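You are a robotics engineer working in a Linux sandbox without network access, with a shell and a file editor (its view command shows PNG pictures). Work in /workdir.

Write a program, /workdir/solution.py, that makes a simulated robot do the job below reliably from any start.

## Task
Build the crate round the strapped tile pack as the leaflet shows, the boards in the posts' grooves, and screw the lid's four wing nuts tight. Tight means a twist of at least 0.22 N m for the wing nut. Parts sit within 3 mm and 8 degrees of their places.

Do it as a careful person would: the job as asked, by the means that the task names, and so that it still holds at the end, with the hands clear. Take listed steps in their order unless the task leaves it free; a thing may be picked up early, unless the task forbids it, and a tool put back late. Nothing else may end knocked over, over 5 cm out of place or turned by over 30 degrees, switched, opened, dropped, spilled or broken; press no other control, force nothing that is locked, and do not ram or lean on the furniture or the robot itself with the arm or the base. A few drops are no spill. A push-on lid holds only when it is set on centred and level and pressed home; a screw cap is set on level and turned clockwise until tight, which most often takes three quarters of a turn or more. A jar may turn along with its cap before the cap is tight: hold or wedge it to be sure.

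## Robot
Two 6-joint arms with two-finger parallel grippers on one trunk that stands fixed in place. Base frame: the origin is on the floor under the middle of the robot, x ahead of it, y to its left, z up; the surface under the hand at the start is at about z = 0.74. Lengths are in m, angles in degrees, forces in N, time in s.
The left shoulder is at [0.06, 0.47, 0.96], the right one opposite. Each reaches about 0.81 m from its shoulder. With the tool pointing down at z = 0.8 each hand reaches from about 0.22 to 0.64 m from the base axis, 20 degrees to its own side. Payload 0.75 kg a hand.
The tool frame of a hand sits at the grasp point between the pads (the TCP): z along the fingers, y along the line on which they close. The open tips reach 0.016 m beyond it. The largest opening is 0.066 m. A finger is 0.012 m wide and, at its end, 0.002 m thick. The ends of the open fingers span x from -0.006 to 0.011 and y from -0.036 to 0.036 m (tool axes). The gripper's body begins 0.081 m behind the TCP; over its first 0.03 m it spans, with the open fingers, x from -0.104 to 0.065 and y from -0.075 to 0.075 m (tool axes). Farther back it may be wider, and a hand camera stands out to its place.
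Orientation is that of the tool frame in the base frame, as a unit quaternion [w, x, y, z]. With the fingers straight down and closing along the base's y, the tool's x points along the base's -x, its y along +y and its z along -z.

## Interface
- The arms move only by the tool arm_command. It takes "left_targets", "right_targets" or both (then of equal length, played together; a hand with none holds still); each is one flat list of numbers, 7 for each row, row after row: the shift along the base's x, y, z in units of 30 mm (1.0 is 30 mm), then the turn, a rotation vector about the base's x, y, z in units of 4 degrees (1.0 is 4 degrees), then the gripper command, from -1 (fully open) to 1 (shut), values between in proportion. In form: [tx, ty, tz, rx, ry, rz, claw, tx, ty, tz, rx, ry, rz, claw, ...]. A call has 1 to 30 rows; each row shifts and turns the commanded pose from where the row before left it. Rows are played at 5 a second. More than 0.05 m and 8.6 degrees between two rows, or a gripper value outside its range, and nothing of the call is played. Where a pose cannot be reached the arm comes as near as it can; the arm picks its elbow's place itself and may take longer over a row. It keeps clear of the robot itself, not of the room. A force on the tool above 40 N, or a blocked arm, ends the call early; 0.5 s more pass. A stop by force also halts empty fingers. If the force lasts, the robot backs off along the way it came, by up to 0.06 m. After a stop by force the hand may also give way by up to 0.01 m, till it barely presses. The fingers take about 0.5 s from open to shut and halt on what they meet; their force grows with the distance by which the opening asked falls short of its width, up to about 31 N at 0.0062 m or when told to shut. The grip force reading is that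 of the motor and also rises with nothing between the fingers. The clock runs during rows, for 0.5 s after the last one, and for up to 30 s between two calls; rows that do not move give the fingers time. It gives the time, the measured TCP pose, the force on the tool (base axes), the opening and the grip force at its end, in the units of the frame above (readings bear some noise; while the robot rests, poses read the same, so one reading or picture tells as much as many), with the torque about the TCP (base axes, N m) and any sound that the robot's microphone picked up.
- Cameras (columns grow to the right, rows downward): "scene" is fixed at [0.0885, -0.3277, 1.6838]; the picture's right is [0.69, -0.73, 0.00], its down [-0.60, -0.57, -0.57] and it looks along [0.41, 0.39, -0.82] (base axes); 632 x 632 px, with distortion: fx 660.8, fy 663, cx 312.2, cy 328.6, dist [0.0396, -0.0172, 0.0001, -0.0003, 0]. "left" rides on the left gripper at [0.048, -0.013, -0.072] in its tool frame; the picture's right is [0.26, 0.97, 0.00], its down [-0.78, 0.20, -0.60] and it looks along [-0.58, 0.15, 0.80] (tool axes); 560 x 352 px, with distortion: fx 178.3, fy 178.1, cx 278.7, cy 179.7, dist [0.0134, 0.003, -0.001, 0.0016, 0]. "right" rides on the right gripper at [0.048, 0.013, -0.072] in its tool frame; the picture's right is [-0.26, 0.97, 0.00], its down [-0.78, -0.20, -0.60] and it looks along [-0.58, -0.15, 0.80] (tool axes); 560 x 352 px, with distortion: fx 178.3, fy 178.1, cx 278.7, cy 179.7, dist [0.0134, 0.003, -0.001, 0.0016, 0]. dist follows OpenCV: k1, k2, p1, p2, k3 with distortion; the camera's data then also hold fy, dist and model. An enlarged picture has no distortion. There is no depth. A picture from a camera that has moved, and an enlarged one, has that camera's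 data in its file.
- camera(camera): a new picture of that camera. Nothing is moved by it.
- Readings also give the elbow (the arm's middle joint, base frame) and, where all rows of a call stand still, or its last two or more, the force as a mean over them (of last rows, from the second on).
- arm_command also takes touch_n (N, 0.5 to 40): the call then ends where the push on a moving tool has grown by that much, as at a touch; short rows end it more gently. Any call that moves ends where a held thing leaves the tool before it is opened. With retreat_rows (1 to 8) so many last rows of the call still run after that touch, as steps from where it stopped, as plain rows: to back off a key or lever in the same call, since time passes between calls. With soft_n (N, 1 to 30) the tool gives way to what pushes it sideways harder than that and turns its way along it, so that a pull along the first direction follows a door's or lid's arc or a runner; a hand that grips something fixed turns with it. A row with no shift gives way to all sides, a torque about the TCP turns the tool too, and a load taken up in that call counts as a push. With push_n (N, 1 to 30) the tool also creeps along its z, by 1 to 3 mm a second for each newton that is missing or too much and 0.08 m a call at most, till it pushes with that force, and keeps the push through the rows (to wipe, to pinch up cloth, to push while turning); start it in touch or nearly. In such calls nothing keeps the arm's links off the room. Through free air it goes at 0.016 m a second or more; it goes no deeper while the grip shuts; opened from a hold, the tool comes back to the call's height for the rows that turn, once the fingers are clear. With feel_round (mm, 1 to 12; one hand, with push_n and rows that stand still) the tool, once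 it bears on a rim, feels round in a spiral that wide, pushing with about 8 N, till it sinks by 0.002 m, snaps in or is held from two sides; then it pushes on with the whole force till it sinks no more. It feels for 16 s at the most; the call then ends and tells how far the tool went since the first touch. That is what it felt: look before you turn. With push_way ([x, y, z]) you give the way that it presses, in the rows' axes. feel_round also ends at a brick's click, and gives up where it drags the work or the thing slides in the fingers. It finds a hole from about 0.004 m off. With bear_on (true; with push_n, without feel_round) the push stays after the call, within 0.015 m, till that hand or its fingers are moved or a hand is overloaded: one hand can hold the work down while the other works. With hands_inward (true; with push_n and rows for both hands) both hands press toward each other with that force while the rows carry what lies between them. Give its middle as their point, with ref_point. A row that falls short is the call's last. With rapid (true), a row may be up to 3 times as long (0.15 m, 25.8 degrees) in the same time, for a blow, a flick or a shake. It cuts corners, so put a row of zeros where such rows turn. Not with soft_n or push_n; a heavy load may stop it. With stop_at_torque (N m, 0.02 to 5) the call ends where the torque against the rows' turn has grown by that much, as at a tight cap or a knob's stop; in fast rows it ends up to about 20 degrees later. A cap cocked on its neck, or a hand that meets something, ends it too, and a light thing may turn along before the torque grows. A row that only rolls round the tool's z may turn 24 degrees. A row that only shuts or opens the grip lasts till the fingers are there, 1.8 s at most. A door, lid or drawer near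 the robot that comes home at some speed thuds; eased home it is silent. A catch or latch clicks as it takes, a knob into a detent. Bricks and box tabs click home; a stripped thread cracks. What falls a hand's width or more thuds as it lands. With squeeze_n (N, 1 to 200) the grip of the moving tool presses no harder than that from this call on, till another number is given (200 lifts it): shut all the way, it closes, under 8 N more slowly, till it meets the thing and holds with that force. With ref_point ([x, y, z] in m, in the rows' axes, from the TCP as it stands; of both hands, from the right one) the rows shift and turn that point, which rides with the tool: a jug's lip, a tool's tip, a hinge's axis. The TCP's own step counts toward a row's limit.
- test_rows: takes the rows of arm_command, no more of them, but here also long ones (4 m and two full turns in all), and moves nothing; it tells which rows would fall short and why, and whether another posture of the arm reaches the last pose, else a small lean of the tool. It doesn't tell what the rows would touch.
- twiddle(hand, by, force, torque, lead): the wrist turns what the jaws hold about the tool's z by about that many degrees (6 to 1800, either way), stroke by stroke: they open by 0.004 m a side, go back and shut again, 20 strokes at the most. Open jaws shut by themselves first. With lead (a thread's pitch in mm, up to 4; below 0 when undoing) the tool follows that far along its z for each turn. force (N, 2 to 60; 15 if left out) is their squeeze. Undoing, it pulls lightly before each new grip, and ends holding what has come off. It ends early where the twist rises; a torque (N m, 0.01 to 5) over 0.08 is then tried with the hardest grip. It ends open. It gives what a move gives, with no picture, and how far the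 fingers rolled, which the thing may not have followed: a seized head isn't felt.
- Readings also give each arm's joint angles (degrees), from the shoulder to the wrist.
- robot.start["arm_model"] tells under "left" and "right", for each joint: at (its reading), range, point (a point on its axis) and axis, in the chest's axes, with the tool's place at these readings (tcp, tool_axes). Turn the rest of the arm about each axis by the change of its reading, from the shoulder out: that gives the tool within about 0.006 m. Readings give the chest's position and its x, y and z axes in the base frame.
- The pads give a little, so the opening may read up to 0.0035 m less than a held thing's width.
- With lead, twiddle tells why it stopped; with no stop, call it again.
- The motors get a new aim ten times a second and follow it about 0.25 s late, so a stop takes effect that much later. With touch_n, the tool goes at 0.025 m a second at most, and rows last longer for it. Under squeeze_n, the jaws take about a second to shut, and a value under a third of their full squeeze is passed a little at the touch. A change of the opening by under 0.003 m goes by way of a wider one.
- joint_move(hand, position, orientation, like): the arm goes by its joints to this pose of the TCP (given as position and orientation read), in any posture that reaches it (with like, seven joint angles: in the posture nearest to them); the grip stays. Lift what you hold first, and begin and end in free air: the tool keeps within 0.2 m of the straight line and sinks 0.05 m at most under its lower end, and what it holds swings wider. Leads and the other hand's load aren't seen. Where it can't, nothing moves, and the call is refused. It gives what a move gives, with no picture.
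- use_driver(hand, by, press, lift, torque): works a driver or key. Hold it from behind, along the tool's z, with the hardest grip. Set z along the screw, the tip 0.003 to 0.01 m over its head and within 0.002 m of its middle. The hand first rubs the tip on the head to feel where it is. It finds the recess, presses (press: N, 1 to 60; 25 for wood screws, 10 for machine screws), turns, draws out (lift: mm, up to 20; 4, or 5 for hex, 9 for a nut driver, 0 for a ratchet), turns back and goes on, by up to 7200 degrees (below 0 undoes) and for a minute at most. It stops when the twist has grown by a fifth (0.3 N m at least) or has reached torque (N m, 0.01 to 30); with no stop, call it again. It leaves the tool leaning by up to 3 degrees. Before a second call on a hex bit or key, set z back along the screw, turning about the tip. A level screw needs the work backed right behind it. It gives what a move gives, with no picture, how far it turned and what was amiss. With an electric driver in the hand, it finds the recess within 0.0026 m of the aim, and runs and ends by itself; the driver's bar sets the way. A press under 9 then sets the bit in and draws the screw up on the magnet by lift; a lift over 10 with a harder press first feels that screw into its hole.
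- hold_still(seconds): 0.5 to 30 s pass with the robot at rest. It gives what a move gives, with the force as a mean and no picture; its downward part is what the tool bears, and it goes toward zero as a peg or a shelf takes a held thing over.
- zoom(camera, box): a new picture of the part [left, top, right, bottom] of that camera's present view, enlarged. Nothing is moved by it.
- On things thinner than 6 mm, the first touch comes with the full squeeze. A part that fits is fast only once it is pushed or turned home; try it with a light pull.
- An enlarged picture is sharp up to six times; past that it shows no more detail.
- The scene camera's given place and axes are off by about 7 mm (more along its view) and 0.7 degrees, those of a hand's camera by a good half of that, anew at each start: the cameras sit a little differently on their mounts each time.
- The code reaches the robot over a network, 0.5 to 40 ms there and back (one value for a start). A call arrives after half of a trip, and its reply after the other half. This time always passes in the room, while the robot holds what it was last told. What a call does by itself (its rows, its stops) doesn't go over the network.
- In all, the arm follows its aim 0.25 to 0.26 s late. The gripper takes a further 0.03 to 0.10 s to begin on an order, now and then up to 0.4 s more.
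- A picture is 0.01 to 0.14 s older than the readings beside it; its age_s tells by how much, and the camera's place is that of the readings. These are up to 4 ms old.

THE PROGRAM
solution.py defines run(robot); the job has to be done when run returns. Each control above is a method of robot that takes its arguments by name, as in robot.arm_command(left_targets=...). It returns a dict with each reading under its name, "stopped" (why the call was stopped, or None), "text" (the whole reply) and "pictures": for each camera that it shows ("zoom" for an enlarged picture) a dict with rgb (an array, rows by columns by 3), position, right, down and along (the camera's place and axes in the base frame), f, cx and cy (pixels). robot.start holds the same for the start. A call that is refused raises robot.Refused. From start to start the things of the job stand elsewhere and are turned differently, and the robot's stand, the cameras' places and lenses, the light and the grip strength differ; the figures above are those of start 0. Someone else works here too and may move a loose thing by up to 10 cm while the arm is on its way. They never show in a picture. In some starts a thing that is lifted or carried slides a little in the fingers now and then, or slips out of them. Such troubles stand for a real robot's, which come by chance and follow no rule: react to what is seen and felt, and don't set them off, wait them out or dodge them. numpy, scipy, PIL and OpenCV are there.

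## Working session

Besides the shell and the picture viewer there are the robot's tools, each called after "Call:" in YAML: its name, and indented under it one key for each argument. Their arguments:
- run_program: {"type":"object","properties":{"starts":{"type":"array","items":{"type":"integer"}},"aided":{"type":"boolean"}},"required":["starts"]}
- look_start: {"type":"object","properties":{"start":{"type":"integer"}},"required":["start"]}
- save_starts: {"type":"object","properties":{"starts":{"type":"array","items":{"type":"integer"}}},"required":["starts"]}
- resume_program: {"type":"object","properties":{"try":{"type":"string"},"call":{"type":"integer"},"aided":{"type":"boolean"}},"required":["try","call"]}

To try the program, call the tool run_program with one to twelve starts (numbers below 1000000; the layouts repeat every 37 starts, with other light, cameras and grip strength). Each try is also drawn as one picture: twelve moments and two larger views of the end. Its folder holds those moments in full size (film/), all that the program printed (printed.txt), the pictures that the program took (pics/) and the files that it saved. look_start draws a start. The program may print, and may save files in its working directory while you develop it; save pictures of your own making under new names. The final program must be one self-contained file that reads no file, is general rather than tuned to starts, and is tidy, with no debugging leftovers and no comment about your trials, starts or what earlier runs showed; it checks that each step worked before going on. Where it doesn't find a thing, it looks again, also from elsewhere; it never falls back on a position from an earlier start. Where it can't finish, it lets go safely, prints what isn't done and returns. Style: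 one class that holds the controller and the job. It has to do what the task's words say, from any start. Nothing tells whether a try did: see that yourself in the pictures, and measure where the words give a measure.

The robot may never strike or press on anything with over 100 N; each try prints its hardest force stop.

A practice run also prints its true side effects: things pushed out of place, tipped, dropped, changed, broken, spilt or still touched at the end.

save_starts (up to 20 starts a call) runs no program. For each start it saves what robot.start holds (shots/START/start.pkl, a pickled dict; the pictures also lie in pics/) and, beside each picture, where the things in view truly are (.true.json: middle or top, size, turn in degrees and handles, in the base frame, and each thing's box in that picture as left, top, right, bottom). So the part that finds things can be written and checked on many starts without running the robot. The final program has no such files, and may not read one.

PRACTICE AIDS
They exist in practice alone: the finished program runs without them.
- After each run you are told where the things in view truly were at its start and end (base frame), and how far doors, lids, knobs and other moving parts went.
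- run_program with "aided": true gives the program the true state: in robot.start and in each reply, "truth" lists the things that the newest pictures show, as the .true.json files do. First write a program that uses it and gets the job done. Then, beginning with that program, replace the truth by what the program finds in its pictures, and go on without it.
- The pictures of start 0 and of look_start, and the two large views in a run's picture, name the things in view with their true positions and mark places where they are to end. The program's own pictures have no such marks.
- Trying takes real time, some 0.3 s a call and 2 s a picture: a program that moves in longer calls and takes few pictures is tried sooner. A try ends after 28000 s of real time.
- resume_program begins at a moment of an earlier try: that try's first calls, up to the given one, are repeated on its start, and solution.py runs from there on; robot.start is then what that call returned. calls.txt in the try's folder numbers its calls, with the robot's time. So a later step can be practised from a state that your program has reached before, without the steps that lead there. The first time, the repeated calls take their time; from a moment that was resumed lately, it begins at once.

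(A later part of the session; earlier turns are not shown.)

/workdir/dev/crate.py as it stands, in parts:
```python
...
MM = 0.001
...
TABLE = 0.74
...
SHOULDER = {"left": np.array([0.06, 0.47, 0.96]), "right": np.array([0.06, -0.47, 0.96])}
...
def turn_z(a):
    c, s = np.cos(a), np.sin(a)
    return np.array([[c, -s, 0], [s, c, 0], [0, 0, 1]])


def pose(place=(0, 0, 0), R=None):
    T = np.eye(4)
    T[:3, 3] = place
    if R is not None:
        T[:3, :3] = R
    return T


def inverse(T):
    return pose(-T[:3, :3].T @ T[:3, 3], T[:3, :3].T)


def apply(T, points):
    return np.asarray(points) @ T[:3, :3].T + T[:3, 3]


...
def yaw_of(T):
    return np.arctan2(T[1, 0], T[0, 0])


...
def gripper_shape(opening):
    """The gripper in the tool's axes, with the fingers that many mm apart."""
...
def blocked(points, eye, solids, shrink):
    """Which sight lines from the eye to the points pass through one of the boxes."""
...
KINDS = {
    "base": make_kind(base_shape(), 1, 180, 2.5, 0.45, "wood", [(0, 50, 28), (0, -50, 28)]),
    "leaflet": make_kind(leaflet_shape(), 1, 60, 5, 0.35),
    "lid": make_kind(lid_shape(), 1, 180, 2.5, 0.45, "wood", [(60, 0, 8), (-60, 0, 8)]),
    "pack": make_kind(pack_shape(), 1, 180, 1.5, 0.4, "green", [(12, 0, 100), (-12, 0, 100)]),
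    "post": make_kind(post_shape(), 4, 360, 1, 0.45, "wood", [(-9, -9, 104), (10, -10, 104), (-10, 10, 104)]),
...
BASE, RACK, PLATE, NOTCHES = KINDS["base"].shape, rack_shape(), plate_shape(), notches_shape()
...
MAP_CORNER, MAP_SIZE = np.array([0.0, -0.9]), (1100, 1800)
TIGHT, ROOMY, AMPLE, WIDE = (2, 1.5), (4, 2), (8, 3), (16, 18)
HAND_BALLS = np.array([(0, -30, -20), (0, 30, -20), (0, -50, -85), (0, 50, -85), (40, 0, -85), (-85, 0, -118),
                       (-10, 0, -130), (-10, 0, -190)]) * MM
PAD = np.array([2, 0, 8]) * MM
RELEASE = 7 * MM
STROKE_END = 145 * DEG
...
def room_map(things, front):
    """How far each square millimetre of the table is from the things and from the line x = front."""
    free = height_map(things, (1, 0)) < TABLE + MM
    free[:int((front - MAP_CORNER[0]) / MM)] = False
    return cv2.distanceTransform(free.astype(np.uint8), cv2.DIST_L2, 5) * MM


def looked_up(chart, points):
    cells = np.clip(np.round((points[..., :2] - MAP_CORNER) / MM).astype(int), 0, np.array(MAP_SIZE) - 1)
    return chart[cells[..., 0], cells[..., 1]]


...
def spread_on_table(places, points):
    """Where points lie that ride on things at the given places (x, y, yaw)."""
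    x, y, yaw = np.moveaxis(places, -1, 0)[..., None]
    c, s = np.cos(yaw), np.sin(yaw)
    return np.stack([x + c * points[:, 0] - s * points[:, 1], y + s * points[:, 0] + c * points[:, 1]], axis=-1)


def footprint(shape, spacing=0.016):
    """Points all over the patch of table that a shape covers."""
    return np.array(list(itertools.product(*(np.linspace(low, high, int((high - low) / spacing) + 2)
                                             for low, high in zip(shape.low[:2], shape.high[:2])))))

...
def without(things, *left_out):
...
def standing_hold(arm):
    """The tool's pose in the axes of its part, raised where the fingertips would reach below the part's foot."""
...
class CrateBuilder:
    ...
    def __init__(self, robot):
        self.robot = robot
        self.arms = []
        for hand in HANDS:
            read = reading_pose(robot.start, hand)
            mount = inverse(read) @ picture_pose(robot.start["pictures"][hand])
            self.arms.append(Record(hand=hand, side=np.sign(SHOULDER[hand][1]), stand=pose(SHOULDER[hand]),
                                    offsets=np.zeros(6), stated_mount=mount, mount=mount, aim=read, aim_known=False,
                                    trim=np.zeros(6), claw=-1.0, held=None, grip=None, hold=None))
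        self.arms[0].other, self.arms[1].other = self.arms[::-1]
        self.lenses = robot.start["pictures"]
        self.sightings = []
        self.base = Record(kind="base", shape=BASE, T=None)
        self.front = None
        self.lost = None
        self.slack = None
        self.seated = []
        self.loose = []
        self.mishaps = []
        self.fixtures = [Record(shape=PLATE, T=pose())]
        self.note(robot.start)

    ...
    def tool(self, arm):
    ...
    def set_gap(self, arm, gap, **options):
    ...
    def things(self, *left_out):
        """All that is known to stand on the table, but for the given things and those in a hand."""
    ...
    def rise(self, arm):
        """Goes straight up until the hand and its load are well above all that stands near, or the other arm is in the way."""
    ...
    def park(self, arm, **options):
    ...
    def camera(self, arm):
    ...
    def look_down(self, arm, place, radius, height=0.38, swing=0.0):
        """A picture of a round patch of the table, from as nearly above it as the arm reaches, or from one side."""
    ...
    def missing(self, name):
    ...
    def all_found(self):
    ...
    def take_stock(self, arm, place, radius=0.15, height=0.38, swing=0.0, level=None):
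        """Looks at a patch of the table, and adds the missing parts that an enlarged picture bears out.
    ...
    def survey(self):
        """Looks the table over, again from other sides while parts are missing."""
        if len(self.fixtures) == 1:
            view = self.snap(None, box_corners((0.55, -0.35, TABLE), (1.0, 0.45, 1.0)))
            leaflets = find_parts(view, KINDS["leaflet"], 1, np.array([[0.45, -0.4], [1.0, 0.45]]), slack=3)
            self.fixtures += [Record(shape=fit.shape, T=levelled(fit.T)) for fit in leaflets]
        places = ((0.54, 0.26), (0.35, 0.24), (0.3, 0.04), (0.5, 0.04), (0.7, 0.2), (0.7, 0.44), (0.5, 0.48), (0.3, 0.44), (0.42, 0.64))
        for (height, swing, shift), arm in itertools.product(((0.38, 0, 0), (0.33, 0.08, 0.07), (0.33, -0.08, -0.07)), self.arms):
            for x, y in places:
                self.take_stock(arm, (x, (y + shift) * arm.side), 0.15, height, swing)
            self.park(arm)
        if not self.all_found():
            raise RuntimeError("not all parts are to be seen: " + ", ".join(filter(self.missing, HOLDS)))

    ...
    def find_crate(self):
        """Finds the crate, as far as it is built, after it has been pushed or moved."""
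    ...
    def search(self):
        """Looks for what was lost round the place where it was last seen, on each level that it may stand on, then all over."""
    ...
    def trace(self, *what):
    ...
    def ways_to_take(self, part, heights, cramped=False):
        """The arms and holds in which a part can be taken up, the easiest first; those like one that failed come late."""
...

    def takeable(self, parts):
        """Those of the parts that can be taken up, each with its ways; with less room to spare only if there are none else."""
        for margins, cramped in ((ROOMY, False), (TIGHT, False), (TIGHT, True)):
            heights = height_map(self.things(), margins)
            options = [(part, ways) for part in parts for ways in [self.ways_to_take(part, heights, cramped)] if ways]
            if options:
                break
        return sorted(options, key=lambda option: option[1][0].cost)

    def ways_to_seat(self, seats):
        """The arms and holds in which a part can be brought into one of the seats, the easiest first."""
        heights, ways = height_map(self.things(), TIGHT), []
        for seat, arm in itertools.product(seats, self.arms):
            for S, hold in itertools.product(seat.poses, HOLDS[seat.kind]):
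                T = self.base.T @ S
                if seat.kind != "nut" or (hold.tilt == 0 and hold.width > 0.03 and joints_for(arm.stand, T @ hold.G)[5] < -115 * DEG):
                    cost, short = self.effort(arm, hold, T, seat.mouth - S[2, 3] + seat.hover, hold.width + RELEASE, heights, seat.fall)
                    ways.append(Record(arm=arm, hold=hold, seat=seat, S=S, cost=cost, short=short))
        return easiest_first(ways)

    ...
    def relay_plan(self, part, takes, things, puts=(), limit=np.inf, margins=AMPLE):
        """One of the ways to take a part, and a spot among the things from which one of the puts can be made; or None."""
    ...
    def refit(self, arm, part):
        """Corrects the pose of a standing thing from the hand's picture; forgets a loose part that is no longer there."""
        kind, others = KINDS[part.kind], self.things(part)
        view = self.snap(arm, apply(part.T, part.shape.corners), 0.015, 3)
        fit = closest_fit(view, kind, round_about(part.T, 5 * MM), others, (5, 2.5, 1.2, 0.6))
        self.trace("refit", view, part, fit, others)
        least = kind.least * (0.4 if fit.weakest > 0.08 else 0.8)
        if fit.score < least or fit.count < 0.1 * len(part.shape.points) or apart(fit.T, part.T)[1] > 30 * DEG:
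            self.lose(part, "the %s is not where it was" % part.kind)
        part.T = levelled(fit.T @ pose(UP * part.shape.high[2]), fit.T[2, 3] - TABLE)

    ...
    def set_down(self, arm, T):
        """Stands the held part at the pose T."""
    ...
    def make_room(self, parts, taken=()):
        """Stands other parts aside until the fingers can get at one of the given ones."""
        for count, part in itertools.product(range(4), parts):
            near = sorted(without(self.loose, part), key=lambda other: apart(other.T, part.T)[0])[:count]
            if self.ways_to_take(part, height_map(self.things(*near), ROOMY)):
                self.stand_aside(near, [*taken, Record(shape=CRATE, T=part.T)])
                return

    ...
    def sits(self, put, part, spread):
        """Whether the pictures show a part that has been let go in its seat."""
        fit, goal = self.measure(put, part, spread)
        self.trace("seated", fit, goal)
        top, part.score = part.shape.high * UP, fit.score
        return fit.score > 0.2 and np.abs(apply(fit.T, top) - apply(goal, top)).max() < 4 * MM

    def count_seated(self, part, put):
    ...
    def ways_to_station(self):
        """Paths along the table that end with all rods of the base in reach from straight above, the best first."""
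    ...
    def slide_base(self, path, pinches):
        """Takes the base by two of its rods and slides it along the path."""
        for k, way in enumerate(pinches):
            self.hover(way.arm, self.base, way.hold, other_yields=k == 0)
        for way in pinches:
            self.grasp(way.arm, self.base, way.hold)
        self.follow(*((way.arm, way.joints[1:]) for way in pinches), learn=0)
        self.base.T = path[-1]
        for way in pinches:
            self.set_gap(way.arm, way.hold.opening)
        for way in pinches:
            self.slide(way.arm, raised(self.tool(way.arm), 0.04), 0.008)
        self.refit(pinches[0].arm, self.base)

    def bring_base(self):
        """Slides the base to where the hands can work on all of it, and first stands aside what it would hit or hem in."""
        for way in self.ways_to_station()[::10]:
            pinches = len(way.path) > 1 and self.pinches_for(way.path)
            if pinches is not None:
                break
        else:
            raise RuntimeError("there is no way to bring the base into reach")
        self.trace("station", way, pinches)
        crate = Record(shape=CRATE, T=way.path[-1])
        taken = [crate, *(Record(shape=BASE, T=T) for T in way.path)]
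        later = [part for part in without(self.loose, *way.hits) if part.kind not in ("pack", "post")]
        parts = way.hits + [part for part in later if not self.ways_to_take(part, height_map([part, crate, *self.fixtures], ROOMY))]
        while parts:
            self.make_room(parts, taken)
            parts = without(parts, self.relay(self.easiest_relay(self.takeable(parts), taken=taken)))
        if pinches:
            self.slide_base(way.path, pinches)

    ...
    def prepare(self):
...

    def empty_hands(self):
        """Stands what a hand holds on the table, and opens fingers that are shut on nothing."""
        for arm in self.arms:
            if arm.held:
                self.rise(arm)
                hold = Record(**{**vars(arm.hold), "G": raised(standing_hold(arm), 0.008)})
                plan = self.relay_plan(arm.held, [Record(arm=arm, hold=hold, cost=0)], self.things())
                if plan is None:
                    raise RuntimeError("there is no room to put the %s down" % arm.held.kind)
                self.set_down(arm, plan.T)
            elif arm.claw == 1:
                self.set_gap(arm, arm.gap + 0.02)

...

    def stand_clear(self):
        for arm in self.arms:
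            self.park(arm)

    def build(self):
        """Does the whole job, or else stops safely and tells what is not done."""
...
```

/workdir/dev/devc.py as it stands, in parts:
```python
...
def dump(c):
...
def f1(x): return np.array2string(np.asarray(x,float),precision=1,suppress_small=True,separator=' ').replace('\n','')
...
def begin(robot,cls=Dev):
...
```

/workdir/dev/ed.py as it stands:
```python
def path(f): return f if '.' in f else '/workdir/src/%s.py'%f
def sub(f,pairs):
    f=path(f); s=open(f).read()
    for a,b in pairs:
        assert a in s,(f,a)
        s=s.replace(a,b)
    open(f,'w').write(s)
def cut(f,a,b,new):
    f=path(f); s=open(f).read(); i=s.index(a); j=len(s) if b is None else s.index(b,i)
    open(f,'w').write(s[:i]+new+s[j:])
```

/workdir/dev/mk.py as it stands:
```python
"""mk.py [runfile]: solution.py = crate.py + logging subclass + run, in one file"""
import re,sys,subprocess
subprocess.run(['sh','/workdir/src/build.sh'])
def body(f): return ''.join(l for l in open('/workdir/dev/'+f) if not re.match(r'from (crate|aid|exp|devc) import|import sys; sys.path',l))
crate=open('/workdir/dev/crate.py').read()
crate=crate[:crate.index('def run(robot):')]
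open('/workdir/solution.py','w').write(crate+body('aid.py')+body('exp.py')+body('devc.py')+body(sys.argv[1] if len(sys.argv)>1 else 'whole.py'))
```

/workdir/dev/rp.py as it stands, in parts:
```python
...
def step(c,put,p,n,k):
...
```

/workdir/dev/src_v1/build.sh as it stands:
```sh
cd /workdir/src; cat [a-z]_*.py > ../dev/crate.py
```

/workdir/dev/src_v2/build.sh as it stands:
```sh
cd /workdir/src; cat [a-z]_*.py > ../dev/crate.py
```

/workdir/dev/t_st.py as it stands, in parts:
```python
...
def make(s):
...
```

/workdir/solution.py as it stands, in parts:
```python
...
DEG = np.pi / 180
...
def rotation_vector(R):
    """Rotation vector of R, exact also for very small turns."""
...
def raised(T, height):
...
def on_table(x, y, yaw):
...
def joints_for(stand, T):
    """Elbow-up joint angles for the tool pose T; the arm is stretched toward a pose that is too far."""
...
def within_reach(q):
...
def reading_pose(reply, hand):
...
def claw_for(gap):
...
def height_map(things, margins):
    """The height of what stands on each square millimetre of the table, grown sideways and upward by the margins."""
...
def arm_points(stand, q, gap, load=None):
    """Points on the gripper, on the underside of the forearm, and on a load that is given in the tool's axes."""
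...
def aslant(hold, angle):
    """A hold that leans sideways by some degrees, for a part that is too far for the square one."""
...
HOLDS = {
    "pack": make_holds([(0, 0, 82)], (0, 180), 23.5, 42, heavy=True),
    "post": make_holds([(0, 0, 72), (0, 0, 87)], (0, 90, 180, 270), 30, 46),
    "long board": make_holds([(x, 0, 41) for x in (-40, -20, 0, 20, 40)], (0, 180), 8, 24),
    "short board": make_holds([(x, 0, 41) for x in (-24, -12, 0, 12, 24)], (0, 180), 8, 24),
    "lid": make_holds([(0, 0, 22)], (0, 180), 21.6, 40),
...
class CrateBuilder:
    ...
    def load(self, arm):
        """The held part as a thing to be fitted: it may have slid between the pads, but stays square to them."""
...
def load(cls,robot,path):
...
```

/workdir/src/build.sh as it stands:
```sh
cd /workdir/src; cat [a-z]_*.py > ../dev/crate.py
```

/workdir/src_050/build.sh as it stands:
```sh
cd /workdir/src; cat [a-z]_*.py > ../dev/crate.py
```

```bash
cd /workdir/dev; cat > plate.py <<'EOF'
import sys; sys.path.insert(0,'/workdir/dev')
from devc import *
def run(robot):
    c=begin(robot); arm=c.arms[1]; out=[]
    H=height_map([c.fixtures[0]],(0.5,0))
    A=reading_pose(robot.start,'right')
    rng=np.random.default_rng(0)
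    for k in range(260):
        T0=on_table(rng.uniform(0.188,0.225),rng.uniform(-0.25,-0.1),rng.uniform(0,3.14))
        for _ in range(200):
            h=HOLDS['nut'][rng.integers(len(HOLDS['nut']))]
            if rng.random()<0.5: h=aslant(h,rng.choice([-26,-19,-13,13,19,26]))
            T=T0@h.G; q=joints_for(arm.stand,T)
            if not within_reach(q) or not within_reach(joints_for(arm.stand,raised(T,0.12))): continue
            P=arm_points(arm.stand,q,h.opening); low=P[P[:,2]<0.836]
            if len(low) and 0.155<low[:,0].min()<0.2 and P[:,2].min()>0.741: break
        else: continue
        rows=[]; B=A
        for G in (raised(T,0.12),T):
            rows+=np.r_[(G-B)[:3,3]/0.03,rotation_vector(G[:3,:3]@B[:3,:3].T)/(4*DEG),claw_for(h.opening)].tolist(); B=G
        try: r=robot.test_rows(right_targets=rows)['text']
        except robot.Refused as e: r='REF '+str(e)
        out.append((T,h.opening,low[np.argmin(low[:,0])],r))
    pickle.dump(out,open('plate.pkl','wb'))
EOF
cp ../solution.py /tmp/solution_050.py; python3 mk.py plate.py
```

```text
(no output)
```

Call:
run_program:
  starts: [13]
  aided: true

```text
start 13: the program ran to its end; ended at 8 s after 260 calls; force stops 0; side effects: none; picture: runs/051_start13/film.png
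truly, at the start (base frame, m): crate base middle [0.329, 0.063, 0.815], turned -2.0 degrees; strapped tile pack middle [0.473, 0.458, 0.79], turned 27.0 degrees; grooved post middle [0.271, 0.513, 0.792], turned 171.0 degrees; grooved post middle [0.544, 0.117, 0.792], turned -75.0 degrees; grooved post middle [0.603, 0.518, 0.792], turned -11.0 degrees; grooved post middle [0.337, 0.328, 0.792], turned 61.0 degrees; long side board middle [0.416, 0.316, 0.774], turned -89.0 degrees; long side board middle [0.456, 0.317, 0.774], turned -89.0 degrees; long side board middle [0.496, 0.318, 0.774], turned -89.0 degrees; long side board middle [0.536, 0.319, 0.774], turned -89.0 degrees; short side board middle [0.291, -0.231, 0.774], turned 4.0 degrees; short side board middle [0.288, -0.191, 0.774], turned 4.0 degrees; short side board middle [0.286, -0.151, 0.774], turned 4.0 degrees; short side board middle [0.283, -0.111, 0.774], turned 4.0 degrees; crate lid middle [0.482, -0.165, 0.756], turned -95.0 degrees; wing nut middle [0.602, -0.218, 0.75], turned -70.0 degrees
truly, at the end (base frame, m): crate base middle [0.329, 0.063, 0.815], turned -2.0 degrees; strapped tile pack middle [0.473, 0.458, 0.79], turned 27.0 degrees; grooved post middle [0.271, 0.513, 0.792], turned 171.0 degrees; grooved post middle [0.544, 0.117, 0.792], turned -75.0 degrees; grooved post middle [0.603, 0.518, 0.792], turned -11.0 degrees; grooved post middle [0.337, 0.328, 0.792], turned 61.0 degrees; long side board middle [0.416, 0.316, 0.774], turned -89.0 degrees; long side board middle [0.456, 0.317, 0.774], turned -89.0 degrees; long side board middle [0.496, 0.318, 0.774], turned -89.0 degrees; long side board middle [0.536, 0.319, 0.774], turned -89.0 degrees; short side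 board middle [0.291, -0.231, 0.774], turned 4.0 degrees; short side board middle [0.288, -0.191, 0.774], turned 4.0 degrees; short side board middle [0.286, -0.151, 0.774], turned 4.0 degrees; short side board middle [0.283, -0.111, 0.774], turned 4.0 degrees; crate lid middle [0.482, -0.165, 0.756], turned -95.0 degrees; wing nut middle [0.602, -0.218, 0.75], turned -70.0 degrees
```

```bash
cd /workdir/dev; cp /tmp/solution_050.py ../solution.py; python3 - <<'EOF'
import pickle,numpy as np,collections,re
o=pickle.load(open('/workdir/runs/051_start13/plate.pkl','rb'))
print(collections.Counter(re.sub(r'-?\d+\.?\d*','#',r)[:230] for *_,r in o).most_common(6))
rows=sorted((round(p[0]*1000),round(p[2]*1000),'short' in r and 'row 2' in r) for T,op,p,r in o)
print(' '.join('%d/%d%s'%(a,b,'X' if c else '') for a,b,c in rows))
EOF
```

```text
[("right hand would fall short: row # (row #: the arm would meet the robot's body; short by # m and # degrees; no clear posture reaches the last pose from here; it does with the tool turned by [#, #, #] degrees about the base axes)", 75), ("right hand would fall short: row # (row #: the arm would meet the robot's body; short by # m and # degrees; no clear posture reaches the last pose from here)", 70), ('every row is in reach', 69), ('right hand would fall short: row #, # (row #: joint # at its end (# is at the shoulder); short by # m and # degrees; another posture of the arm reaches the last pose)', 14), ("right hand would fall short: row # (row #: the arm would meet the robot's body; short by # m and # degrees; another posture of the arm reaches the last pose)", 12), ('right hand would fall short: row #, # (row #: joint # at its end (# is at the shoulder); short by # m and # degrees; no clear posture reaches the last pose from here;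 it does with the tool turned by [#, #, #] degrees about the bas', 10)]
155/803 155/812X 155/830X 156/834X 156/834X 156/835X 157/799X 158/802 158/802X 158/807X 158/816X 158/834X 158/835X 159/758 159/802X 159/808X 159/812X 159/836X 159/836X 160/803X 161/798X 161/800 161/807 161/807 161/807X 161/836X 162/788X 162/796X 162/799 162/802X 162/807X 162/813X 162/819X 162/831X 162/834X 162/835X 163/755X 163/756 163/788 163/802 163/802X 163/807X 163/807X 163/811X 163/835 163/835X 164/761X 164/797 164/810 164/812X 164/812X 165/788X 165/798X 165/802X 165/803X 165/817X 165/835 166/800X 166/802X 166/805X 166/808X 167/792X 167/805X 167/812X 167/816X 167/833X 168/756X 168/765X 168/788X 168/801X 168/801X 168/802X 168/821 168/825X 168/834X 169/795X 169/798X 169/801X 169/801X 169/802X 169/802X 169/807X 169/807X 169/812X 170/798X 170/805X 170/816X 170/835X 171/749X 171/751X 171/758 171/758 171/797X 171/798X 171/799X 171/809X 171/813X 172/799X 172/800X 172/801X 172/802X 172/807X 172/812X 172/831X 173/753X 173/799X 173/807X 173/811X 173/812X 173/832X 174/796X 174/798X 174/802X 174/813X 174/816X 174/834X 175/753X 175/763X 175/802X 175/805X 175/807X 175/812X 175/812X 175/831X 175/833X 175/836X 176/753X 176/801 176/803X 176/811X 176/836X 177/751X 177/755X 177/755X 177/803X 177/809X 177/810X 177/815X 177/818X 177/832X 178/753X 178/762X 178/802X 178/808X 178/818X 178/836 178/836 179/751X 179/756 179/758 179/760 179/763X 179/807X 179/810 179/812X 179/831X 179/835 180/755 180/766X 180/802X 180/803 180/812X 180/812X 180/814X 180/836X 181/751X 181/755 181/758 181/791 181/801 181/803 181/820 182/805X 183/753X 183/802 183/802X 183/803X 183/818X 184/764X 184/803X 184/804 184/805X 184/807 184/807X 184/814X 184/836X 185/753 185/753 185/755X 185/802 185/802X 185/805 185/807 185/807 185/812X 185/828 185/834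 186/755X 186/762X 186/799 186/800 186/803X 186/807 186/815 186/821 186/831X 187/800 187/803 187/803 187/813 187/835 188/813 189/751 189/803 189/803 189/818 190/755 190/763 190/764 190/798 190/802 190/803 190/807 191/815 192/755 192/755 192/798 192/799 192/805 192/807 192/809 192/828 192/836 193/753 193/760 193/762 193/762 193/800 193/835 194/751 194/764 194/807 195/803 195/835 196/749 196/764 197/797 197/818 198/756 198/796 198/796 198/800 199/760 199/764 199/798 199/799 199/804 199/812 199/816 200/815
```

```bash
cd /workdir/dev; cat > t_a.py <<'EOF'
from dry2 import *
db=pickle.load(open('laydb.pkl','rb'))
for k in HOLDS:
    v=np.array([(x,y,x-f*1000,min(np.hypot(x-60,y-470),np.hypot(x-60,y+470))) for parts,f in db.values() for n,x,y,a in parts if n==k])
    print(k,'x',np.sort(v[:,0])[[0,1,2,-1]].round(),'y',np.sort(v[:,1])[[0,1,-2,-1]].round(),'from front',np.sort(v[:,2])[:3].round(),'reach',np.sort(v[:,3])[[0,1,-3,-2,-1]].round())
print(np.sort([f for _,f in db.values()]).round(3))
c=make(13); c.loose=[]
for y in (-0.05,-0.157,-0.3,-0.47):
  for x in (0.2,0.21,0.22,0.235):
    s=''
    for yaw in range(0,180,15):
        p=Record(kind='nut',shape=KINDS['nut'].shape,T=on_table(x,y,yaw*DEG))
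        s+=str(next((k for k,(m,cr) in enumerate(((ROOMY,0),(TIGHT,0),(TIGHT,1))) if c.ways_to_take(p,height_map([p,c.fixtures[0]],m),cr)),'-'))
    print(y,x,s,end=' | ')
  print()
EOF
python3 t_a.py
```

```text
pack x [339. 375. 399. 676.] y [299. 307. 494. 534.] from front [127. 159. 165.] reach [290. 315. 558. 615. 617.]
post x [219. 221. 224. 760.] y [-102.  -40.  563.  684.] from front [21. 25. 26.] reach [215. 216. 706. 706. 711.]
long board x [299. 315. 338. 732.] y [109. 116. 375. 384.] from front [105. 117. 130.] reach [269. 309. 676. 686. 715.]
short board x [268. 271. 273. 486.] y [-412. -404.  -54.  -21.] from front [62. 63. 63.] reach [250. 265. 516. 535. 543.]
lid x [447. 458. 458. 708.] y [-491. -472. -134.  -36.] from front [231. 236. 248.] reach [413. 427. 617. 648. 657.]
nut x [203. 229. 248. 769.] y [-594. -544.   -2.  324.] from front [19. 20. 31.] reach [190. 197. 688. 710. 712.]
[0.18 0.19 0.19 0.19 0.19 0.2  0.2  0.21 0.21 0.21 0.21 0.21 0.22 0.23 0.23 0.23 0.23 0.23 0.23 0.23 0.23 0.23 0.24 0.24 0.24 0.24 0.25 0.28 0.28 0.28 0.28 0.28 0.29 0.29 0.34]
-0.05 0.2 000000000000 | -0.05 0.21 000000000000 | -0.05 0.22 000000000000 | -0.05 0.235 000000000000 | 
-0.157 0.2 000000000000 | -0.157 0.21 000000000000 | -0.157 0.22 000000000000 | -0.157 0.235 000000000000 | 
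-0.3 0.2 000000010000 | -0.3 0.21 000000000000 | -0.3 0.22 000000000000 | -0.3 0.235 000000000000 | 
-0.47 0.2 000001010000 | -0.47 0.21 000000000000 | -0.47 0.22 000000000000 | -0.47 0.235 000000000000 | 
```

```bash
cd /workdir/dev; cat > t_a.py <<'EOF'
import re,glob,numpy as np
least={'pack':.4,'post':.45,'lid':.45,'long board':.33,'short board':.33,'nut':.3}
fp=[]
for f in sorted(glob.glob('/workdir/runs/0[45][7890]*/log.txt')):
    L=[]; t=None
    for l in open(f):
        m=re.search(r'(\d+) (\d+)s stock (.*?) \[(.*?)\] wide \S+ close (\S+)/(\S+) n (\S+)',l)
        if m: L.append((int(m[2]),m[3],np.array(m[4].split(),float),float(m[5]),float(m[6]),float(m[7]),int(m[1])))
        m=re.search(r'(\d+)s front',l)
        if m: t=int(m[1]); break
    ok=[e for e in L if e[3]>least[e[1]] and e[4]>0.18 and e[5]>0.2]
    if not t or len(ok)!=18: continue
    for e in L:
        true=any(o[1]==e[1] and np.hypot(*(o[2]-e[2])[:2])<14 for o in ok)
        if not true and e[3]>least[e[1]]+0.03: fp.append((e[1],e[3],e[4]))
    if t>150:
        for o in ok:
            if o[0]>140: print(f.split('/')[-2],t,o[1],o[2][:2].round(),' '.join('%ds:%.2f/%.2f/%.2f'%(e[0],e[3],e[4],e[5]) for e in L if e[1]==o[1] and np.hypot(*(o[2]-e[2])[:2])<14))
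for k in least: print(k,sorted([(a,b) for n,a,b in fp if n==k])[::-1][:8],sum(n==k for n,_,_ in fp))
EOF
python3 t_a.py
```

```text
047_start10 230 short board [ 355. -282.] 142s:0.52/0.45/0.50
047_start10 230 short board [ 346. -243.] 142s:0.51/0.25/0.39
047_start10 230 short board [ 338. -204.] 142s:0.52/0.45/0.50
047_start10 230 short board [ 363. -321.] 142s:0.47/0.39/0.58
047_start10 230 nut [ 324. -378.] 142s:0.43/0.38/0.95
047_start10 230 nut [ 620. -462.] 139s:0.30/0.25/0.95 154s:0.42/0.34/0.95
047_start10 230 long board [463. 256.] 104s:0.59/0.17/0.50 107s:0.26/0.00/0.59 168s:0.29/0.01/0.55 221s:0.63/0.52/0.63
047_start23 219 post [224. 299.] 212s:0.70/0.60/0.41
047_start36 180 short board [ 456. -222.] 112s:0.22/0.00/0.58 166s:0.47/0.00/0.44 171s:0.51/0.43/0.63
049_start80 218 post [599.  31.] 201s:0.59/0.51/0.61
049_start80 218 post [282. 407.] 103s:0.79/0.72/0.17 211s:0.71/0.62/0.50
049_start91 153 long board [462. 205.] 83s:0.49/0.06/0.49 87s:0.10/0.00/0.59 146s:0.35/0.19/0.63
050_start118 154 post [344. 229.] 147s:0.84/0.80/0.49
050_start140 236 post [219. 165.] 227s:0.62/0.56/0.73
050_start147 263 short board [ 455. -221.] 111s:0.45/0.00/0.46 114s:0.36/0.00/0.49 163s:0.28/0.00/0.45 168s:0.55/0.45/0.63
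050_start147 263 short board [ 462. -262.] 111s:0.44/0.00/0.40 114s:0.27/0.02/0.63 163s:0.48/0.00/0.41 213s:0.49/0.14/0.40 254s:0.44/0.00/0.40 256s:0.46/0.39/0.63
pack [] 0
post [(0.5, 0.0)] 1
lid [] 0
long board [(0.38, 0.0)] 1
short board [(0.62, 0.0), (0.6, 0.0), (0.59, 0.0), (0.56, 0.0), (0.55, 0.0), (0.54, 0.0), (0.52, 0.0), (0.5, 0.0)] 28
nut [(0.58, 0.0), (0.56, 0.0), (0.52, 0.0), (0.51, 0.0), (0.46, 0.0), (0.46, 0.0), (0.46, 0.0), (0.45, 0.06)] 50
```

```bash
cd /workdir/dev; cat > t_cov.py <<'EOF'
from dry2 import *
c=make(0); c.__class__=Dry2; c.out=[]; c.minq=99; c.minroom=1; c.loose=[]; c.fixtures=c.fixtures[:1]; c.base.T=None; c.prepare()
def snap(arm,points,margin=0.01,most=4.0,doubt=None):
    lens=c.lenses[arm.hand]; camera=c.camera(arm)
    size, local = np.array(lens["rgb"].shape[1::-1]), apply(inverse(camera), points)
    depth = np.maximum(local[:, 2:], 0.02); cc=np.array([lens["cx"], lens["cy"]])
    low = np.clip(((local[:, :2] - margin) / depth).min(0) * lens["f"] + cc, 0, size)
    high = np.clip(((local[:, :2] + margin) / depth).max(0) * lens["f"] + cc, 0, size)
    half = size * np.clip(((high - low) / size).max(), 1 / most, 1) / 2
    middle = np.clip((low + high) / 2, half, size - half)
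    return Record(camera=camera,lo=(middle-half-cc)/lens['f'],hi=(middle+half-cc)/lens['f'],tool=c.tool(arm),zoom=size[0]/2/half[0])
c.snap=snap
X,Y=np.meshgrid(np.arange(0.2,0.81,0.02),np.arange(0.72,-0.64,-0.02),indexing='ij')
def covered(v,h,r):
    ok=np.ones(X.size,bool)
    for z in (0,h):
      for dx,dy in ((r,0),(-r,0),(0,r),(0,-r)):
        P=np.c_[X.ravel()+dx,Y.ravel()+dy,np.full(X.size,TABLE+z)]; l=apply(inverse(v.camera),P); u=l[:,:2]/l[:,2:]
        ok&=(u>v.lo).all(1)&(u<v.hi).all(1)&~blocked(apply(inverse(v.tool),P),apply(inverse(v.tool),v.camera[:3,3]),gripper_shape(66).solids,0)
    return ok.reshape(X.shape)
def show(rounds,h,r):
    N=0
    for arm,place,rad,height,swing in rounds:
        v=c.look_down(arm,place,rad,height,swing)
        if v: N=N+covered(v,h,r)
        else: print('none',place)
    reach=np.minimum(np.hypot(X-.06,Y-.47),np.hypot(X-.06,Y+.47))
    for i in range(len(X))[::-1]: print('%.2f'%X[i,0],''.join((str(min(n,9)) if n else '#') if d<0.73 else ' ' for n,d in zip(N[i],reach[i])))
if __name__=='__main__':
    places = ((0.54, 0.26), (0.35, 0.24), (0.3, 0.04), (0.5, 0.04), (0.7, 0.2), (0.7, 0.44), (0.5, 0.48), (0.3, 0.44), (0.42, 0.64))
    show([(arm,(x,y*arm.side),0.15,0.38,0) for arm in c.arms for x,y in places],0.104,0.025)
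EOF
python3 t_cov.py
```

```text
0.80                                                                     
0.78        ###########1                                   ############  
0.76    ###########111221222                           221122111#########
0.74 ###########111111222222111                     111222222111111######
0.72 #######1111111111222222111111               1111112222221111111111##
0.70 ####111111111111122222211111111           11111111222222111111111111
0.68 #####111111111111122221111111111         111111111122221111111111111
0.66 ######1111111111112222111111111111     1111111111112222111111111111#
0.64 ######1111111122212222111112111111#   #1111112111112222122211111111#
0.62 #######111111122222222221112221111## ##111122211122222222221111111##
0.60 ########1121111111111111122322221#######1222232211111111111111211###
0.58 #########2221112111221111112111111#####1111111111111221112111222####
0.56 #######12222111222221111111211111111#11111112211111112221211122221##
0.54 ###11112222211122222111111122222211122112222221111111222221112222211
0.52 ##111122222211122222111111122222112222211222221111111222211112222221
0.50 ###11222222211112232111111222231112222211132222111111232211112222222
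0.48 ####2222222211112333211111222232222222222232222111112333211112222222
0.46 ###12222222211111221112111112322322222223323211111211122111112222222
0.44 ##1112222222211##111111111##12333322222333321##111111111##1122222222
0.42 #111112222221####111111111111122333222333221111111111111####12222221
0.40 111111222111####11111111111121112333233321122111111111111####1112221
0.38 11111111222111111121111111122111122343221111211111111111111111222111
0.36 11112222221111111211222111122211111323111112221111211112111111122222
0.34 11111222211111111222222111122221112222211122221111222222111111112222
0.32 11111222111111111112222111112222232222222222211111222211111111111222
0.30 11111121111111111111122111111222222222222222111111221111111111111121
0.28 1111111111111111111111##1111122211222221122211111##11111111111111111
0.26 1111###111111111111111####111121112222211121111####111111111111111##
0.24 #11####11111111111##########11#11222222211#11##########11111111111##
0.22 ########111#####################2222222221####################111###
0.20 ###############################112222222111#########################
```

```bash
cd /workdir/dev; cat > t_cov2.py <<'EOF'
from t_cov import *
import t_cov
c.travel=lambda arm,goal,**k: setattr(arm,'read',joints_for(arm.stand,goal))
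arm=c.arms[0]
need=(np.hypot(X-.06,Y-.47)<0.72)&(Y>=-0.001)&(X>0.21)&(X<0.77)&(Y<0.69)&~((Y>0.55)&((X>0.66)|(X<0.25)))
C={}
for x in np.arange(0.24,0.74,0.02):
    for y in np.arange(0.0,0.68,0.02):
        v=c.look_down(arm,(x,y),0.15,0.38,0)
        if v: C[round(x,2),round(y,2)]=covered(v,0.104,0.022)[need]
K=list(C); M=np.array([C[k] for k in K]); rng=np.random.default_rng(0); best=None
print('uncoverable',(~M.any(0)).sum()); M=M[:,M.any(0)]
for n in (12,13):
  res=[]
  for trial in range(12):
    S=list(rng.integers(len(K),size=n))
    for it in range(400):
        i=rng.integers(n); rest=M[S[:i]+S[i+1:]].sum(0)
        gain=M@((rest==0)*1.0+(rest==1)*0.03)+rng.random(len(K))*(1.5 if it<300 else 0); S[i]=int(gain.argmax())
    res.append(((M[S].sum(0)==0).sum(),sorted(K[s] for s in S)))
  print(n,str(min(res)).replace('np.float64','').replace('((','(').replace('), (',', ').replace('))',')'))
EOF
python3 t_cov2.py
```

```text
uncoverable 0
12 (np.int64(0), [(0.24, 0.4), 0.32, 0.06), 0.32, 0.2), 0.32, 0.32), 0.36, 0.62), 0.44, 0.48), 0.48, 0.08), 0.52, 0.32), 0.56, 0.6), 0.62, 0.14), 0.68, 0.58), 0.72, 0.28)])
13 (np.int64(0), [(0.26, 0.38), 0.3, 0.24), 0.3, 0.46), 0.32, 0.16), 0.36, 0.06), 0.42, 0.64), 0.44, 0.46), 0.52, 0.08), 0.52, 0.34), 0.6, 0.58), 0.62, 0.16), 0.68, 0.58), 0.7, 0.26)])
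```

```bash
cd /workdir/dev; cat > /tmp/e1.py <<'EOF'
import sys; sys.path.insert(0,'/workdir/dev')
from ed import *
sub('d_room',[
('''TIGHT, ROOMY, AMPLE, WIDE = (2, 1.5), (4, 2), (8, 3), (16, 18)
''','''TIGHT, ROOMY, AMPLE, WIDE = (2, 1.5), (4, 2), (8, 3), (16, 18)
SQUEEZES = ((ROOMY, False), (TIGHT, False), (TIGHT, True))
SURVEY_PLACES = ((0.52, 0.32), (0.32, 0.32), (0.32, 0.2), (0.32, 0.06), (0.48, 0.08), (0.62, 0.14), (0.72, 0.28), (0.68, 0.58),
                 (0.56, 0.6), (0.44, 0.48), (0.36, 0.62), (0.24, 0.4))
'''),
])
sub('e_control',[
('''        self.sightings = []
        self.base =''','''        self.chance = np.random.default_rng(0)
        self.sightings = []
        self.base ='''),
])
cut('f_look','        places = ((0.54, 0.26)','        if not self.all_found():\n            raise','''        for variety, arm in itertools.product((0, 1, 1), self.arms):
            for x, y in SURVEY_PLACES:
                dx, dy, drop, swing = variety * self.chance.uniform(-1, 1, 4) * (0.04, 0.05, 0.06, 0.14)
                self.take_stock(arm, (x + dx, y * arm.side + dy), 0.15, 0.38 - abs(drop), swing)
            self.park(arm)
''')
cut('g_handle','    def takeable(','    def ways_to_seat','''    def takeable(self, parts):
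        """Those of the parts that can be taken up, each with its ways; with less room to spare only if there are none else."""
        for margins, cramped in SQUEEZES:
            heights = height_map(self.things(), margins)
            options = [(part, ways) for part in parts for ways in [self.ways_to_take(part, heights, cramped)] if ways]
            if options:
                break
        return sorted(options, key=lambda option: option[1][0].cost)

    def tightness(self, part, things):
        """How cramped the fingers are at a part among the things: 0 where they have room, 3 where they cannot get at it."""
        return next((k for k, (margins, cramped) in enumerate(SQUEEZES)
                     if self.ways_to_take(part, height_map([part, *things], margins), cramped)), len(SQUEEZES))

''')
sub('g_handle',[
('''        for count, part in itertools.product(range(4), parts):
''','''        for (margins, cramped), count, part in itertools.product(SQUEEZES, range(5), parts):
'''),
('''height_map(self.things(*near), ROOMY)):''','''height_map(self.things(*near), margins), cramped):'''),
('''fit.count < 0.1 * len(part.shape.points) or''','''fit.count < 40 or'''),
('''        """Whether the pictures show a part that has been let go in its seat."""''',
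 '''        """Whether the pictures show a part that has been let go in its seat, and not beside it or caught above it."""'''),
('''        return fit.score > 0.2 and np.abs(apply(fit.T, top) - apply(goal, top)).max() < 4 * MM
''','''        x, y, z = apply(fit.T, top) - apply(goal, top)
        return fit.score > 0.2 and np.hypot(x, y) < 7 * MM and z < (4.5 if part.kind in ("post", "nut") else 8) * MM
'''),
])
sub('h_job',[
('''        self.refit(pinches[0].arm, self.base)
''','''        for way in pinches:
            self.refit(way.arm, self.base)
'''),
('''        parts = way.hits + [part for part in later if not self.ways_to_take(part, height_map([part, crate, *self.fixtures], ROOMY))]
''','''        parts = way.hits + [part for part in later if self.tightness(part, [crate, *self.fixtures]) > self.tightness(part, self.fixtures)]
'''),
])
cut('h_job','    def empty_hands','    def stand_clear','''    def put_away(self, arm):
        """Stands the held part on a free spot."""
        self.rise(arm)
        hold = Record(**{**vars(arm.hold), "G": raised(standing_hold(arm), 0.008)})
        plan = self.relay_plan(arm.held, [Record(arm=arm, hold=hold, cost=0)], self.things())
        if plan is None:
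            raise RuntimeError("there is no room to put the %s down" % arm.held.kind)
        self.set_down(arm, plan.T)

    def recover(self):
        """Empties the hands and looks for what is lost. Fingers that carry no part open before anything moves."""
        for arm in self.arms:
            if arm.claw == 1 and not arm.held:
                self.set_gap(arm, arm.gap + 0.02)
        if self.lost is self.base:
            self.find_crate()
        for arm in self.arms:
            if arm.held:
                self.put_away(arm)
        if self.lost:
            self.search()

    def persist(self, step):
        """Takes a step. Where it goes wrong, recovers and takes it anew."""
        for _ in range(5):
            try:
                self.recover()
                return step()
            except (RuntimeError, ValueError, self.robot.Refused) as error:
                self.trace("trouble", error)
                trouble = error
        raise RuntimeError(trouble)

''')
EOF
python3 /tmp/e1.py; sh ../src/build.sh; python3 -c "
from crate import *
print({k:len(v.shape.points) for k,v in KINDS.items()})"; grep -n "empty_hands" *.py ../src/*.py | cut -c1-100
```

```text
{'base': 1872, 'leaflet': 335, 'lid': 680, 'pack': 592, 'post': 656, 'long board': 592, 'short board': 464, 'nut': 152}
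```

```bash
cd /workdir/dev; cat > dry3.py <<'EOF'
"""dry runs on surveyed layouts (seed<74) and on recombined ones: python3 dry3.py seeds..."""
from dry2 import *
DB=pickle.load(open('/workdir/dev/laydb.pkl','rb'))
POOL={k:[(x*MM,y*MM) for parts,f in DB.values() for n,x,y,a in parts if n==k] for k in HOLDS}
def gap(c,p): return looked_up(room_map(without(c.things(p),c.fixtures[0]),0),spread_on_table(np.array([*p.T[:2,3],yaw_of(p.T)]),footprint(p.shape,0.005))).min()
def real(s):
    c=make(s); parts,c.front=DB[s]; c.loose=[]; c.fixtures=c.fixtures[:1]
    for n,x,y,a in parts:
        T=on_table(x*MM,y*MM,a*DEG); c.loose.append(Record(kind=n,shape=KINDS[n].shape,T=raised(T,KINDS[n].foot)))
        if KINDS[n].foot: c.fixtures.append(Record(shape=RACK,T=T))
    return c
def layout3(s,rng):
    keys=sorted(DB); c=real(keys[s%len(keys)])
    if s>=70:
        shift=pose(np.r_[rng.uniform(-0.03,0.03),rng.uniform(-0.04,0.04),0]); shift[0,3]=max(shift[0,3],0.184-c.front); c.front+=shift[0,3]
        for t in [c.base,*c.loose,*c.fixtures[1:]]: t.T=shift@t.T
        c.loose=[p for p in c.loose if 'board' in p.kind or p.kind=='pack' and np.hypot(*(p.T[:2,3]-SHOULDER['left'][:2]))<0.62 or p.kind=='lid' and rng.random()<0.5]
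        T=c.base.T
        for _ in range(20):
            c.base.T=T@pose(R=turn_z(rng.uniform(0,7)))
            if gap(c,c.base)>0.02 and apply(c.base.T,BASE.corners)[:,0].min()>c.front+0.01: break
        else: c.base.T=T
        for k in ('pack','lid','post','nut'):
            for _ in range(400):
                if not c.missing(k): break
                xy=np.array(POOL[k][rng.integers(len(POOL[k]))])+rng.normal(0,0.02,2); p=Record(kind=k,shape=KINDS[k].shape,T=on_table(*xy,rng.uniform(0,7)))
                if min(np.hypot(*(xy-h[:2])) for h in SHOULDER.values())<{'pack':0.62,'lid':0.66}.get(k,0.712) and xy[0]>c.front+0.019+0.07*(k in('lid','pack')) and gap(c,p)>0.022: c.loose.append(p)
    return c
def one(s):
    rng=np.random.default_rng(s); c=layout3(s,rng); c.__class__=Dry2; c.out=[]; c.minq=99; c.minroom=1; c.rng=rng
    if not c.all_found(): return '%d n18 incomplete'%s
    kind=rng.choice(['nut','nut','lid','lid','pack','post']); c.victim=rng.choice([p for p in c.loose if p.kind==kind]) if s>=35 and rng.random()<0.6 else None
    t=time.time(); c.build(); tr=[o for o in c.out if 'TROUBLE' in o and 'moved' not in o]
    short='%d n%d minq %.0f room %.0f %.0fs relays %d'%(s,len(c.seated),c.minq,c.minroom/MM,time.time()-t,sum(o[:2]=='r:' for o in c.out))
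    if len(c.seated)<18: pickle.dump({k:v for k,v in vars(c).items() if k!='robot'},open('/tmp/fail%d.pkl'%s,'wb'))
    return short+(' '+' '.join(dict.fromkeys(o for o in c.out if 'moved' not in o))[-200:] if tr or os.environ.get('V') else '')
if __name__=='__main__':
    if sys.argv[1]=='gaps':
        G={}
        for s in sorted(DB):
            c=real(s)
            for p in c.loose+[c.base]:
                if 'board' not in p.kind: G.setdefault(p.kind,[]).append(gap(c,p)/MM)
        for k,v in G.items(): print(k,np.sort(v)[[0,1,2,5,10]].round())
        sys.exit()
    import multiprocessing as mp
    with mp.Pool(2) as p:
        for o in p.imap_unordered(one,map(int,sys.argv[1:])): print(o,flush=True)
EOF
OMP_NUM_THREADS=1 python3 dry3.py gaps; (OMP_NUM_THREADS=1 timeout 1500 python3 dry3.py $(seq 0 229) > dry3_a.txt 2>&1 &) ; sleep 520; grep -c n18 dry3_a.txt; grep -v "n18" dry3_a.txt | cut -c1-260;  grep "n18.*TROU" dry3_a.txt | cut -c1-260
```

```text
post [17. 17. 18. 20. 21.]
lid [12. 17. 20. 22. 26.]
nut [ 0. 18. 19. 21. 23.]
pack [ 2. 20. 22. 24. 32.]
base [12. 15. 17. 22. 24.]
96
74 n13 minq 40 room 17 10s relays 4 paL10 poL0 poL10 MOVED:post poL0(q40) r:shL40(t40) shL0 r:shR10 shL20 loL0 loL0(t41) loL0(as) TROUBLE[there is no way to bring the next part into reach ['fill_seat', 'within_grasp', 'relay']]
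```

```bash
cd /workdir/dev; pgrep -f dry3.py | wc -l; grep -c n18 dry3_a.txt; grep -v "n18" dry3_a.txt | cut -c1-260;  grep "n18.*TROU" dry3_a.txt | cut -c1-260; python3 t_f.py 74 | sed 's/np.float64//g'
```

```text
0
225
74 n13 minq 40 room 17 10s relays 4 paL10 poL0 poL10 MOVED:post poL0(q40) r:shL40(t40) shL0 r:shR10 shL20 loL0 loL0(t41) loL0(as) TROUBLE[there is no way to bring the next part into reach ['fill_seat', 'within_grasp', 'relay']]
109 n13 minq 42 room 13 12s relays 5 r:poL0 r:nuR10 paL10 poL0 shL10 r:shR10 shL20 loL0 r:shR0 shL30 loL0(as) TROUBLE[there is no way to bring the next part into reach ['fill_seat', 'within_grasp', 'relay']]
119 n13 minq 42 room 19 10s relays 5 r:poL0 paL20 poL0 shL10 r:shR0 shL0 loL0 loL10 TROUBLE[there is no way to bring the next part into reach ['fill_seat', 'within_grasp', 'relay']]
175 n13 minq 41 room 13 11s relays 1 paL0 poL0 shL0 shL10 loL0 shL20 r:shR0 loL40(t41) TROUBLE[there is no way to bring the next part into reach ['fill_seat', 'within_grasp', 'relay']]
179 n13 minq 33 room 10 11s relays 4 r:poL0 paL10 poL0 poL10 shL10 r:shR10 shL0 loL0 loL0(as) TROUBLE[there is no way to bring the next part into reach ['fill_seat', 'within_grasp', 'relay']]
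Not done: the lid, the wing nuts, because there is no way to bring the next part into reach.
Not done: the lid, the wing nuts, because there is no way to bring the next part into reach.
Not done: the lid, the wing nuts, because there is no way to bring the next part into reach.
Not done: the lid, the wing nuts, because there is no way to bring the next part into reach.
Not done: the lid, the wing nuts, because there is no way to bring the next part into reach.
154 n18 minq 42 room 10 12s relays 11 r:poL0 paL10 poL0 shL10 shL20 loL0 r:shR0 shL0 r:liR30(s41) TROUBLE[the lid is out of reach ['fill_seat', 'within_grasp']] liL60 r:nuR0 nuL0 r:nuR20
74 front 0.310 base [414.7 142.7] lid puts [('l', 0, (0.0)), ('l', 0, (0.0)), ('l', 0, (0.0)), ('l', 0, (0.0)), ('l', 10, (0.4)), ('l', 10, (0.4))]
   [ 584.  -484.1  740. ] [[('r', 0, (0.0)), ('r', 10, (0.4))], [('r', 0, (0.0)), ('r', 10, (0.4))]]
```

View /workdir/dev/a.png

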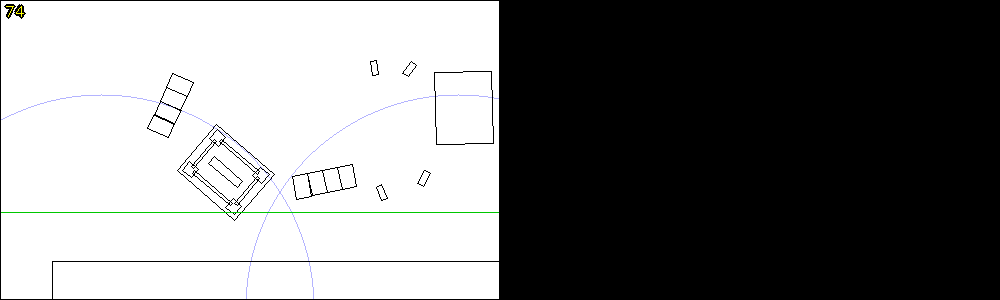

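```bash
cd /workdir/dev; python3 t_f.py 109 119 175 179 | sed 's/np.float64//g' | cut -c1-150; cat > t_a.py <<'EOF'
from dry3 import *
for s in (74,109,119,175,179):
    c=layout3(s,np.random.default_rng(s)); ways=c.ways_to_station()
    print(s,f1([*c.base.T[:2,3]/MM,yaw_of(c.base.T)/DEG]),[(f1([*w.path[-1][:2,3]/MM,yaw_of(w.path[-1])/DEG]),round(float(w.cost),1)) for w in ways[::60]])
EOF
python3 t_a.py
```

```text
109 front 0.289 base [403.6 158.3] lid puts [('l', 0, (0.0)), ('l', 0, (0.0)), ('l', 0, (0.0)), ('l', 0, (0.0)), ('l', 10, (0.4)), ('l', 10, (0.4))]
   [ 589.5 -324.4  740. ] [[('r', 0, (0.0)), ('r', 10, (0.4))], [('r', 0, (0.0)), ('r', 10, (0.4))]]
119 front 0.273 base [393.4 179.6] lid puts [('l', 0, (0.0)), ('l', 0, (0.0)), ('l', 10, (0.4)), ('l', 10, (0.4)), ('l', -10, (0.7)), ('l', -10, (0.7)
   [ 531.7 -250.4  740. ] [[('r', 0, (0.0)), ('r', 0, (0.0))], [('r', 0, (0.0)), ('r', 0, (0.0))]]
175 front 0.242 base [348.8 150.1] lid puts [('l', 0, (0.0)), ('l', 0, (0.0)), ('l', 0, (0.0)), ('l', 0, (0.0)), ('l', 10, (0.4)), ('l', 10, (0.4))]
   [ 537.9 -150.2  740. ] [[('r', 10, (0.4)), ('r', 0, (0.5))], [('r', 10, (0.4)), ('r', 0, (0.5))]]
179 front 0.311 base [426.1 196.2] lid puts [('l', 0, (0.0)), ('l', 0, (0.0)), ('l', 10, (0.4)), ('l', 10, (0.4)), ('l', -10, (0.7)), ('l', -10, (0.7)
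   [ 712.4 -502.4  740. ] [[('r', 30, (1.4)), ('r', 40, (2.2))], [('r', 30, (1.4)), ('r', 40, (2.2))]]
74 [624.7  62.7 179.4] [('[ 414.7  142.7 -130.6]', 6.3), ('[404.7 212.7 104.4]', 6.9), ('[384.7 192.7 -80.6]', 7.2), ('[384.7 212.7 -80.6]', 7.4), ('[404.7 192.7 -85.6]', 7.7)]
109 [603.6  88.3  44. ] [('[403.6 158.3  49. ]', 5.7), ('[363.6 178.3  89. ]', 6.4), ('[383.6 148.3  69. ]', 6.6), ('[353.6 208.3  89. ]', 6.9), ('[383.6 188.3  69. ]', 7.1)]
119 [583.4 129.6 151.6] [('[393.4 179.6 151.6]', 5.2), ('[383.4 179.6 136.6]', 5.3), ('[363.4 189.6 171.6]', 5.4), ('[353.4 149.6  86.6]', 5.5), ('[363.4 159.6 106.6]', 5.6)]
175 [498.8  90.1  11.6] [('[348.8 150.1   6.6]', 3.5), ('[358.8 150.1 -13.4]', 4.1), ('[338.8 130.1  -3.4]', 4.4), ('[338.8 190.1  -3.4]', 4.7), ('[368.8 170.1 -33.4]', 4.9)]
179 [626.1  96.2 -37.6] [('[426.1 196.2 -37.6]', 6.0), ('[386.1 176.2 -92.6]', 6.5), ('[416.1 226.2 -67.6]', 6.6), ('[426.1 226.2 -37.6]', 6.8), ('[396.1 166.2 -97.6]', 7.1)]
```

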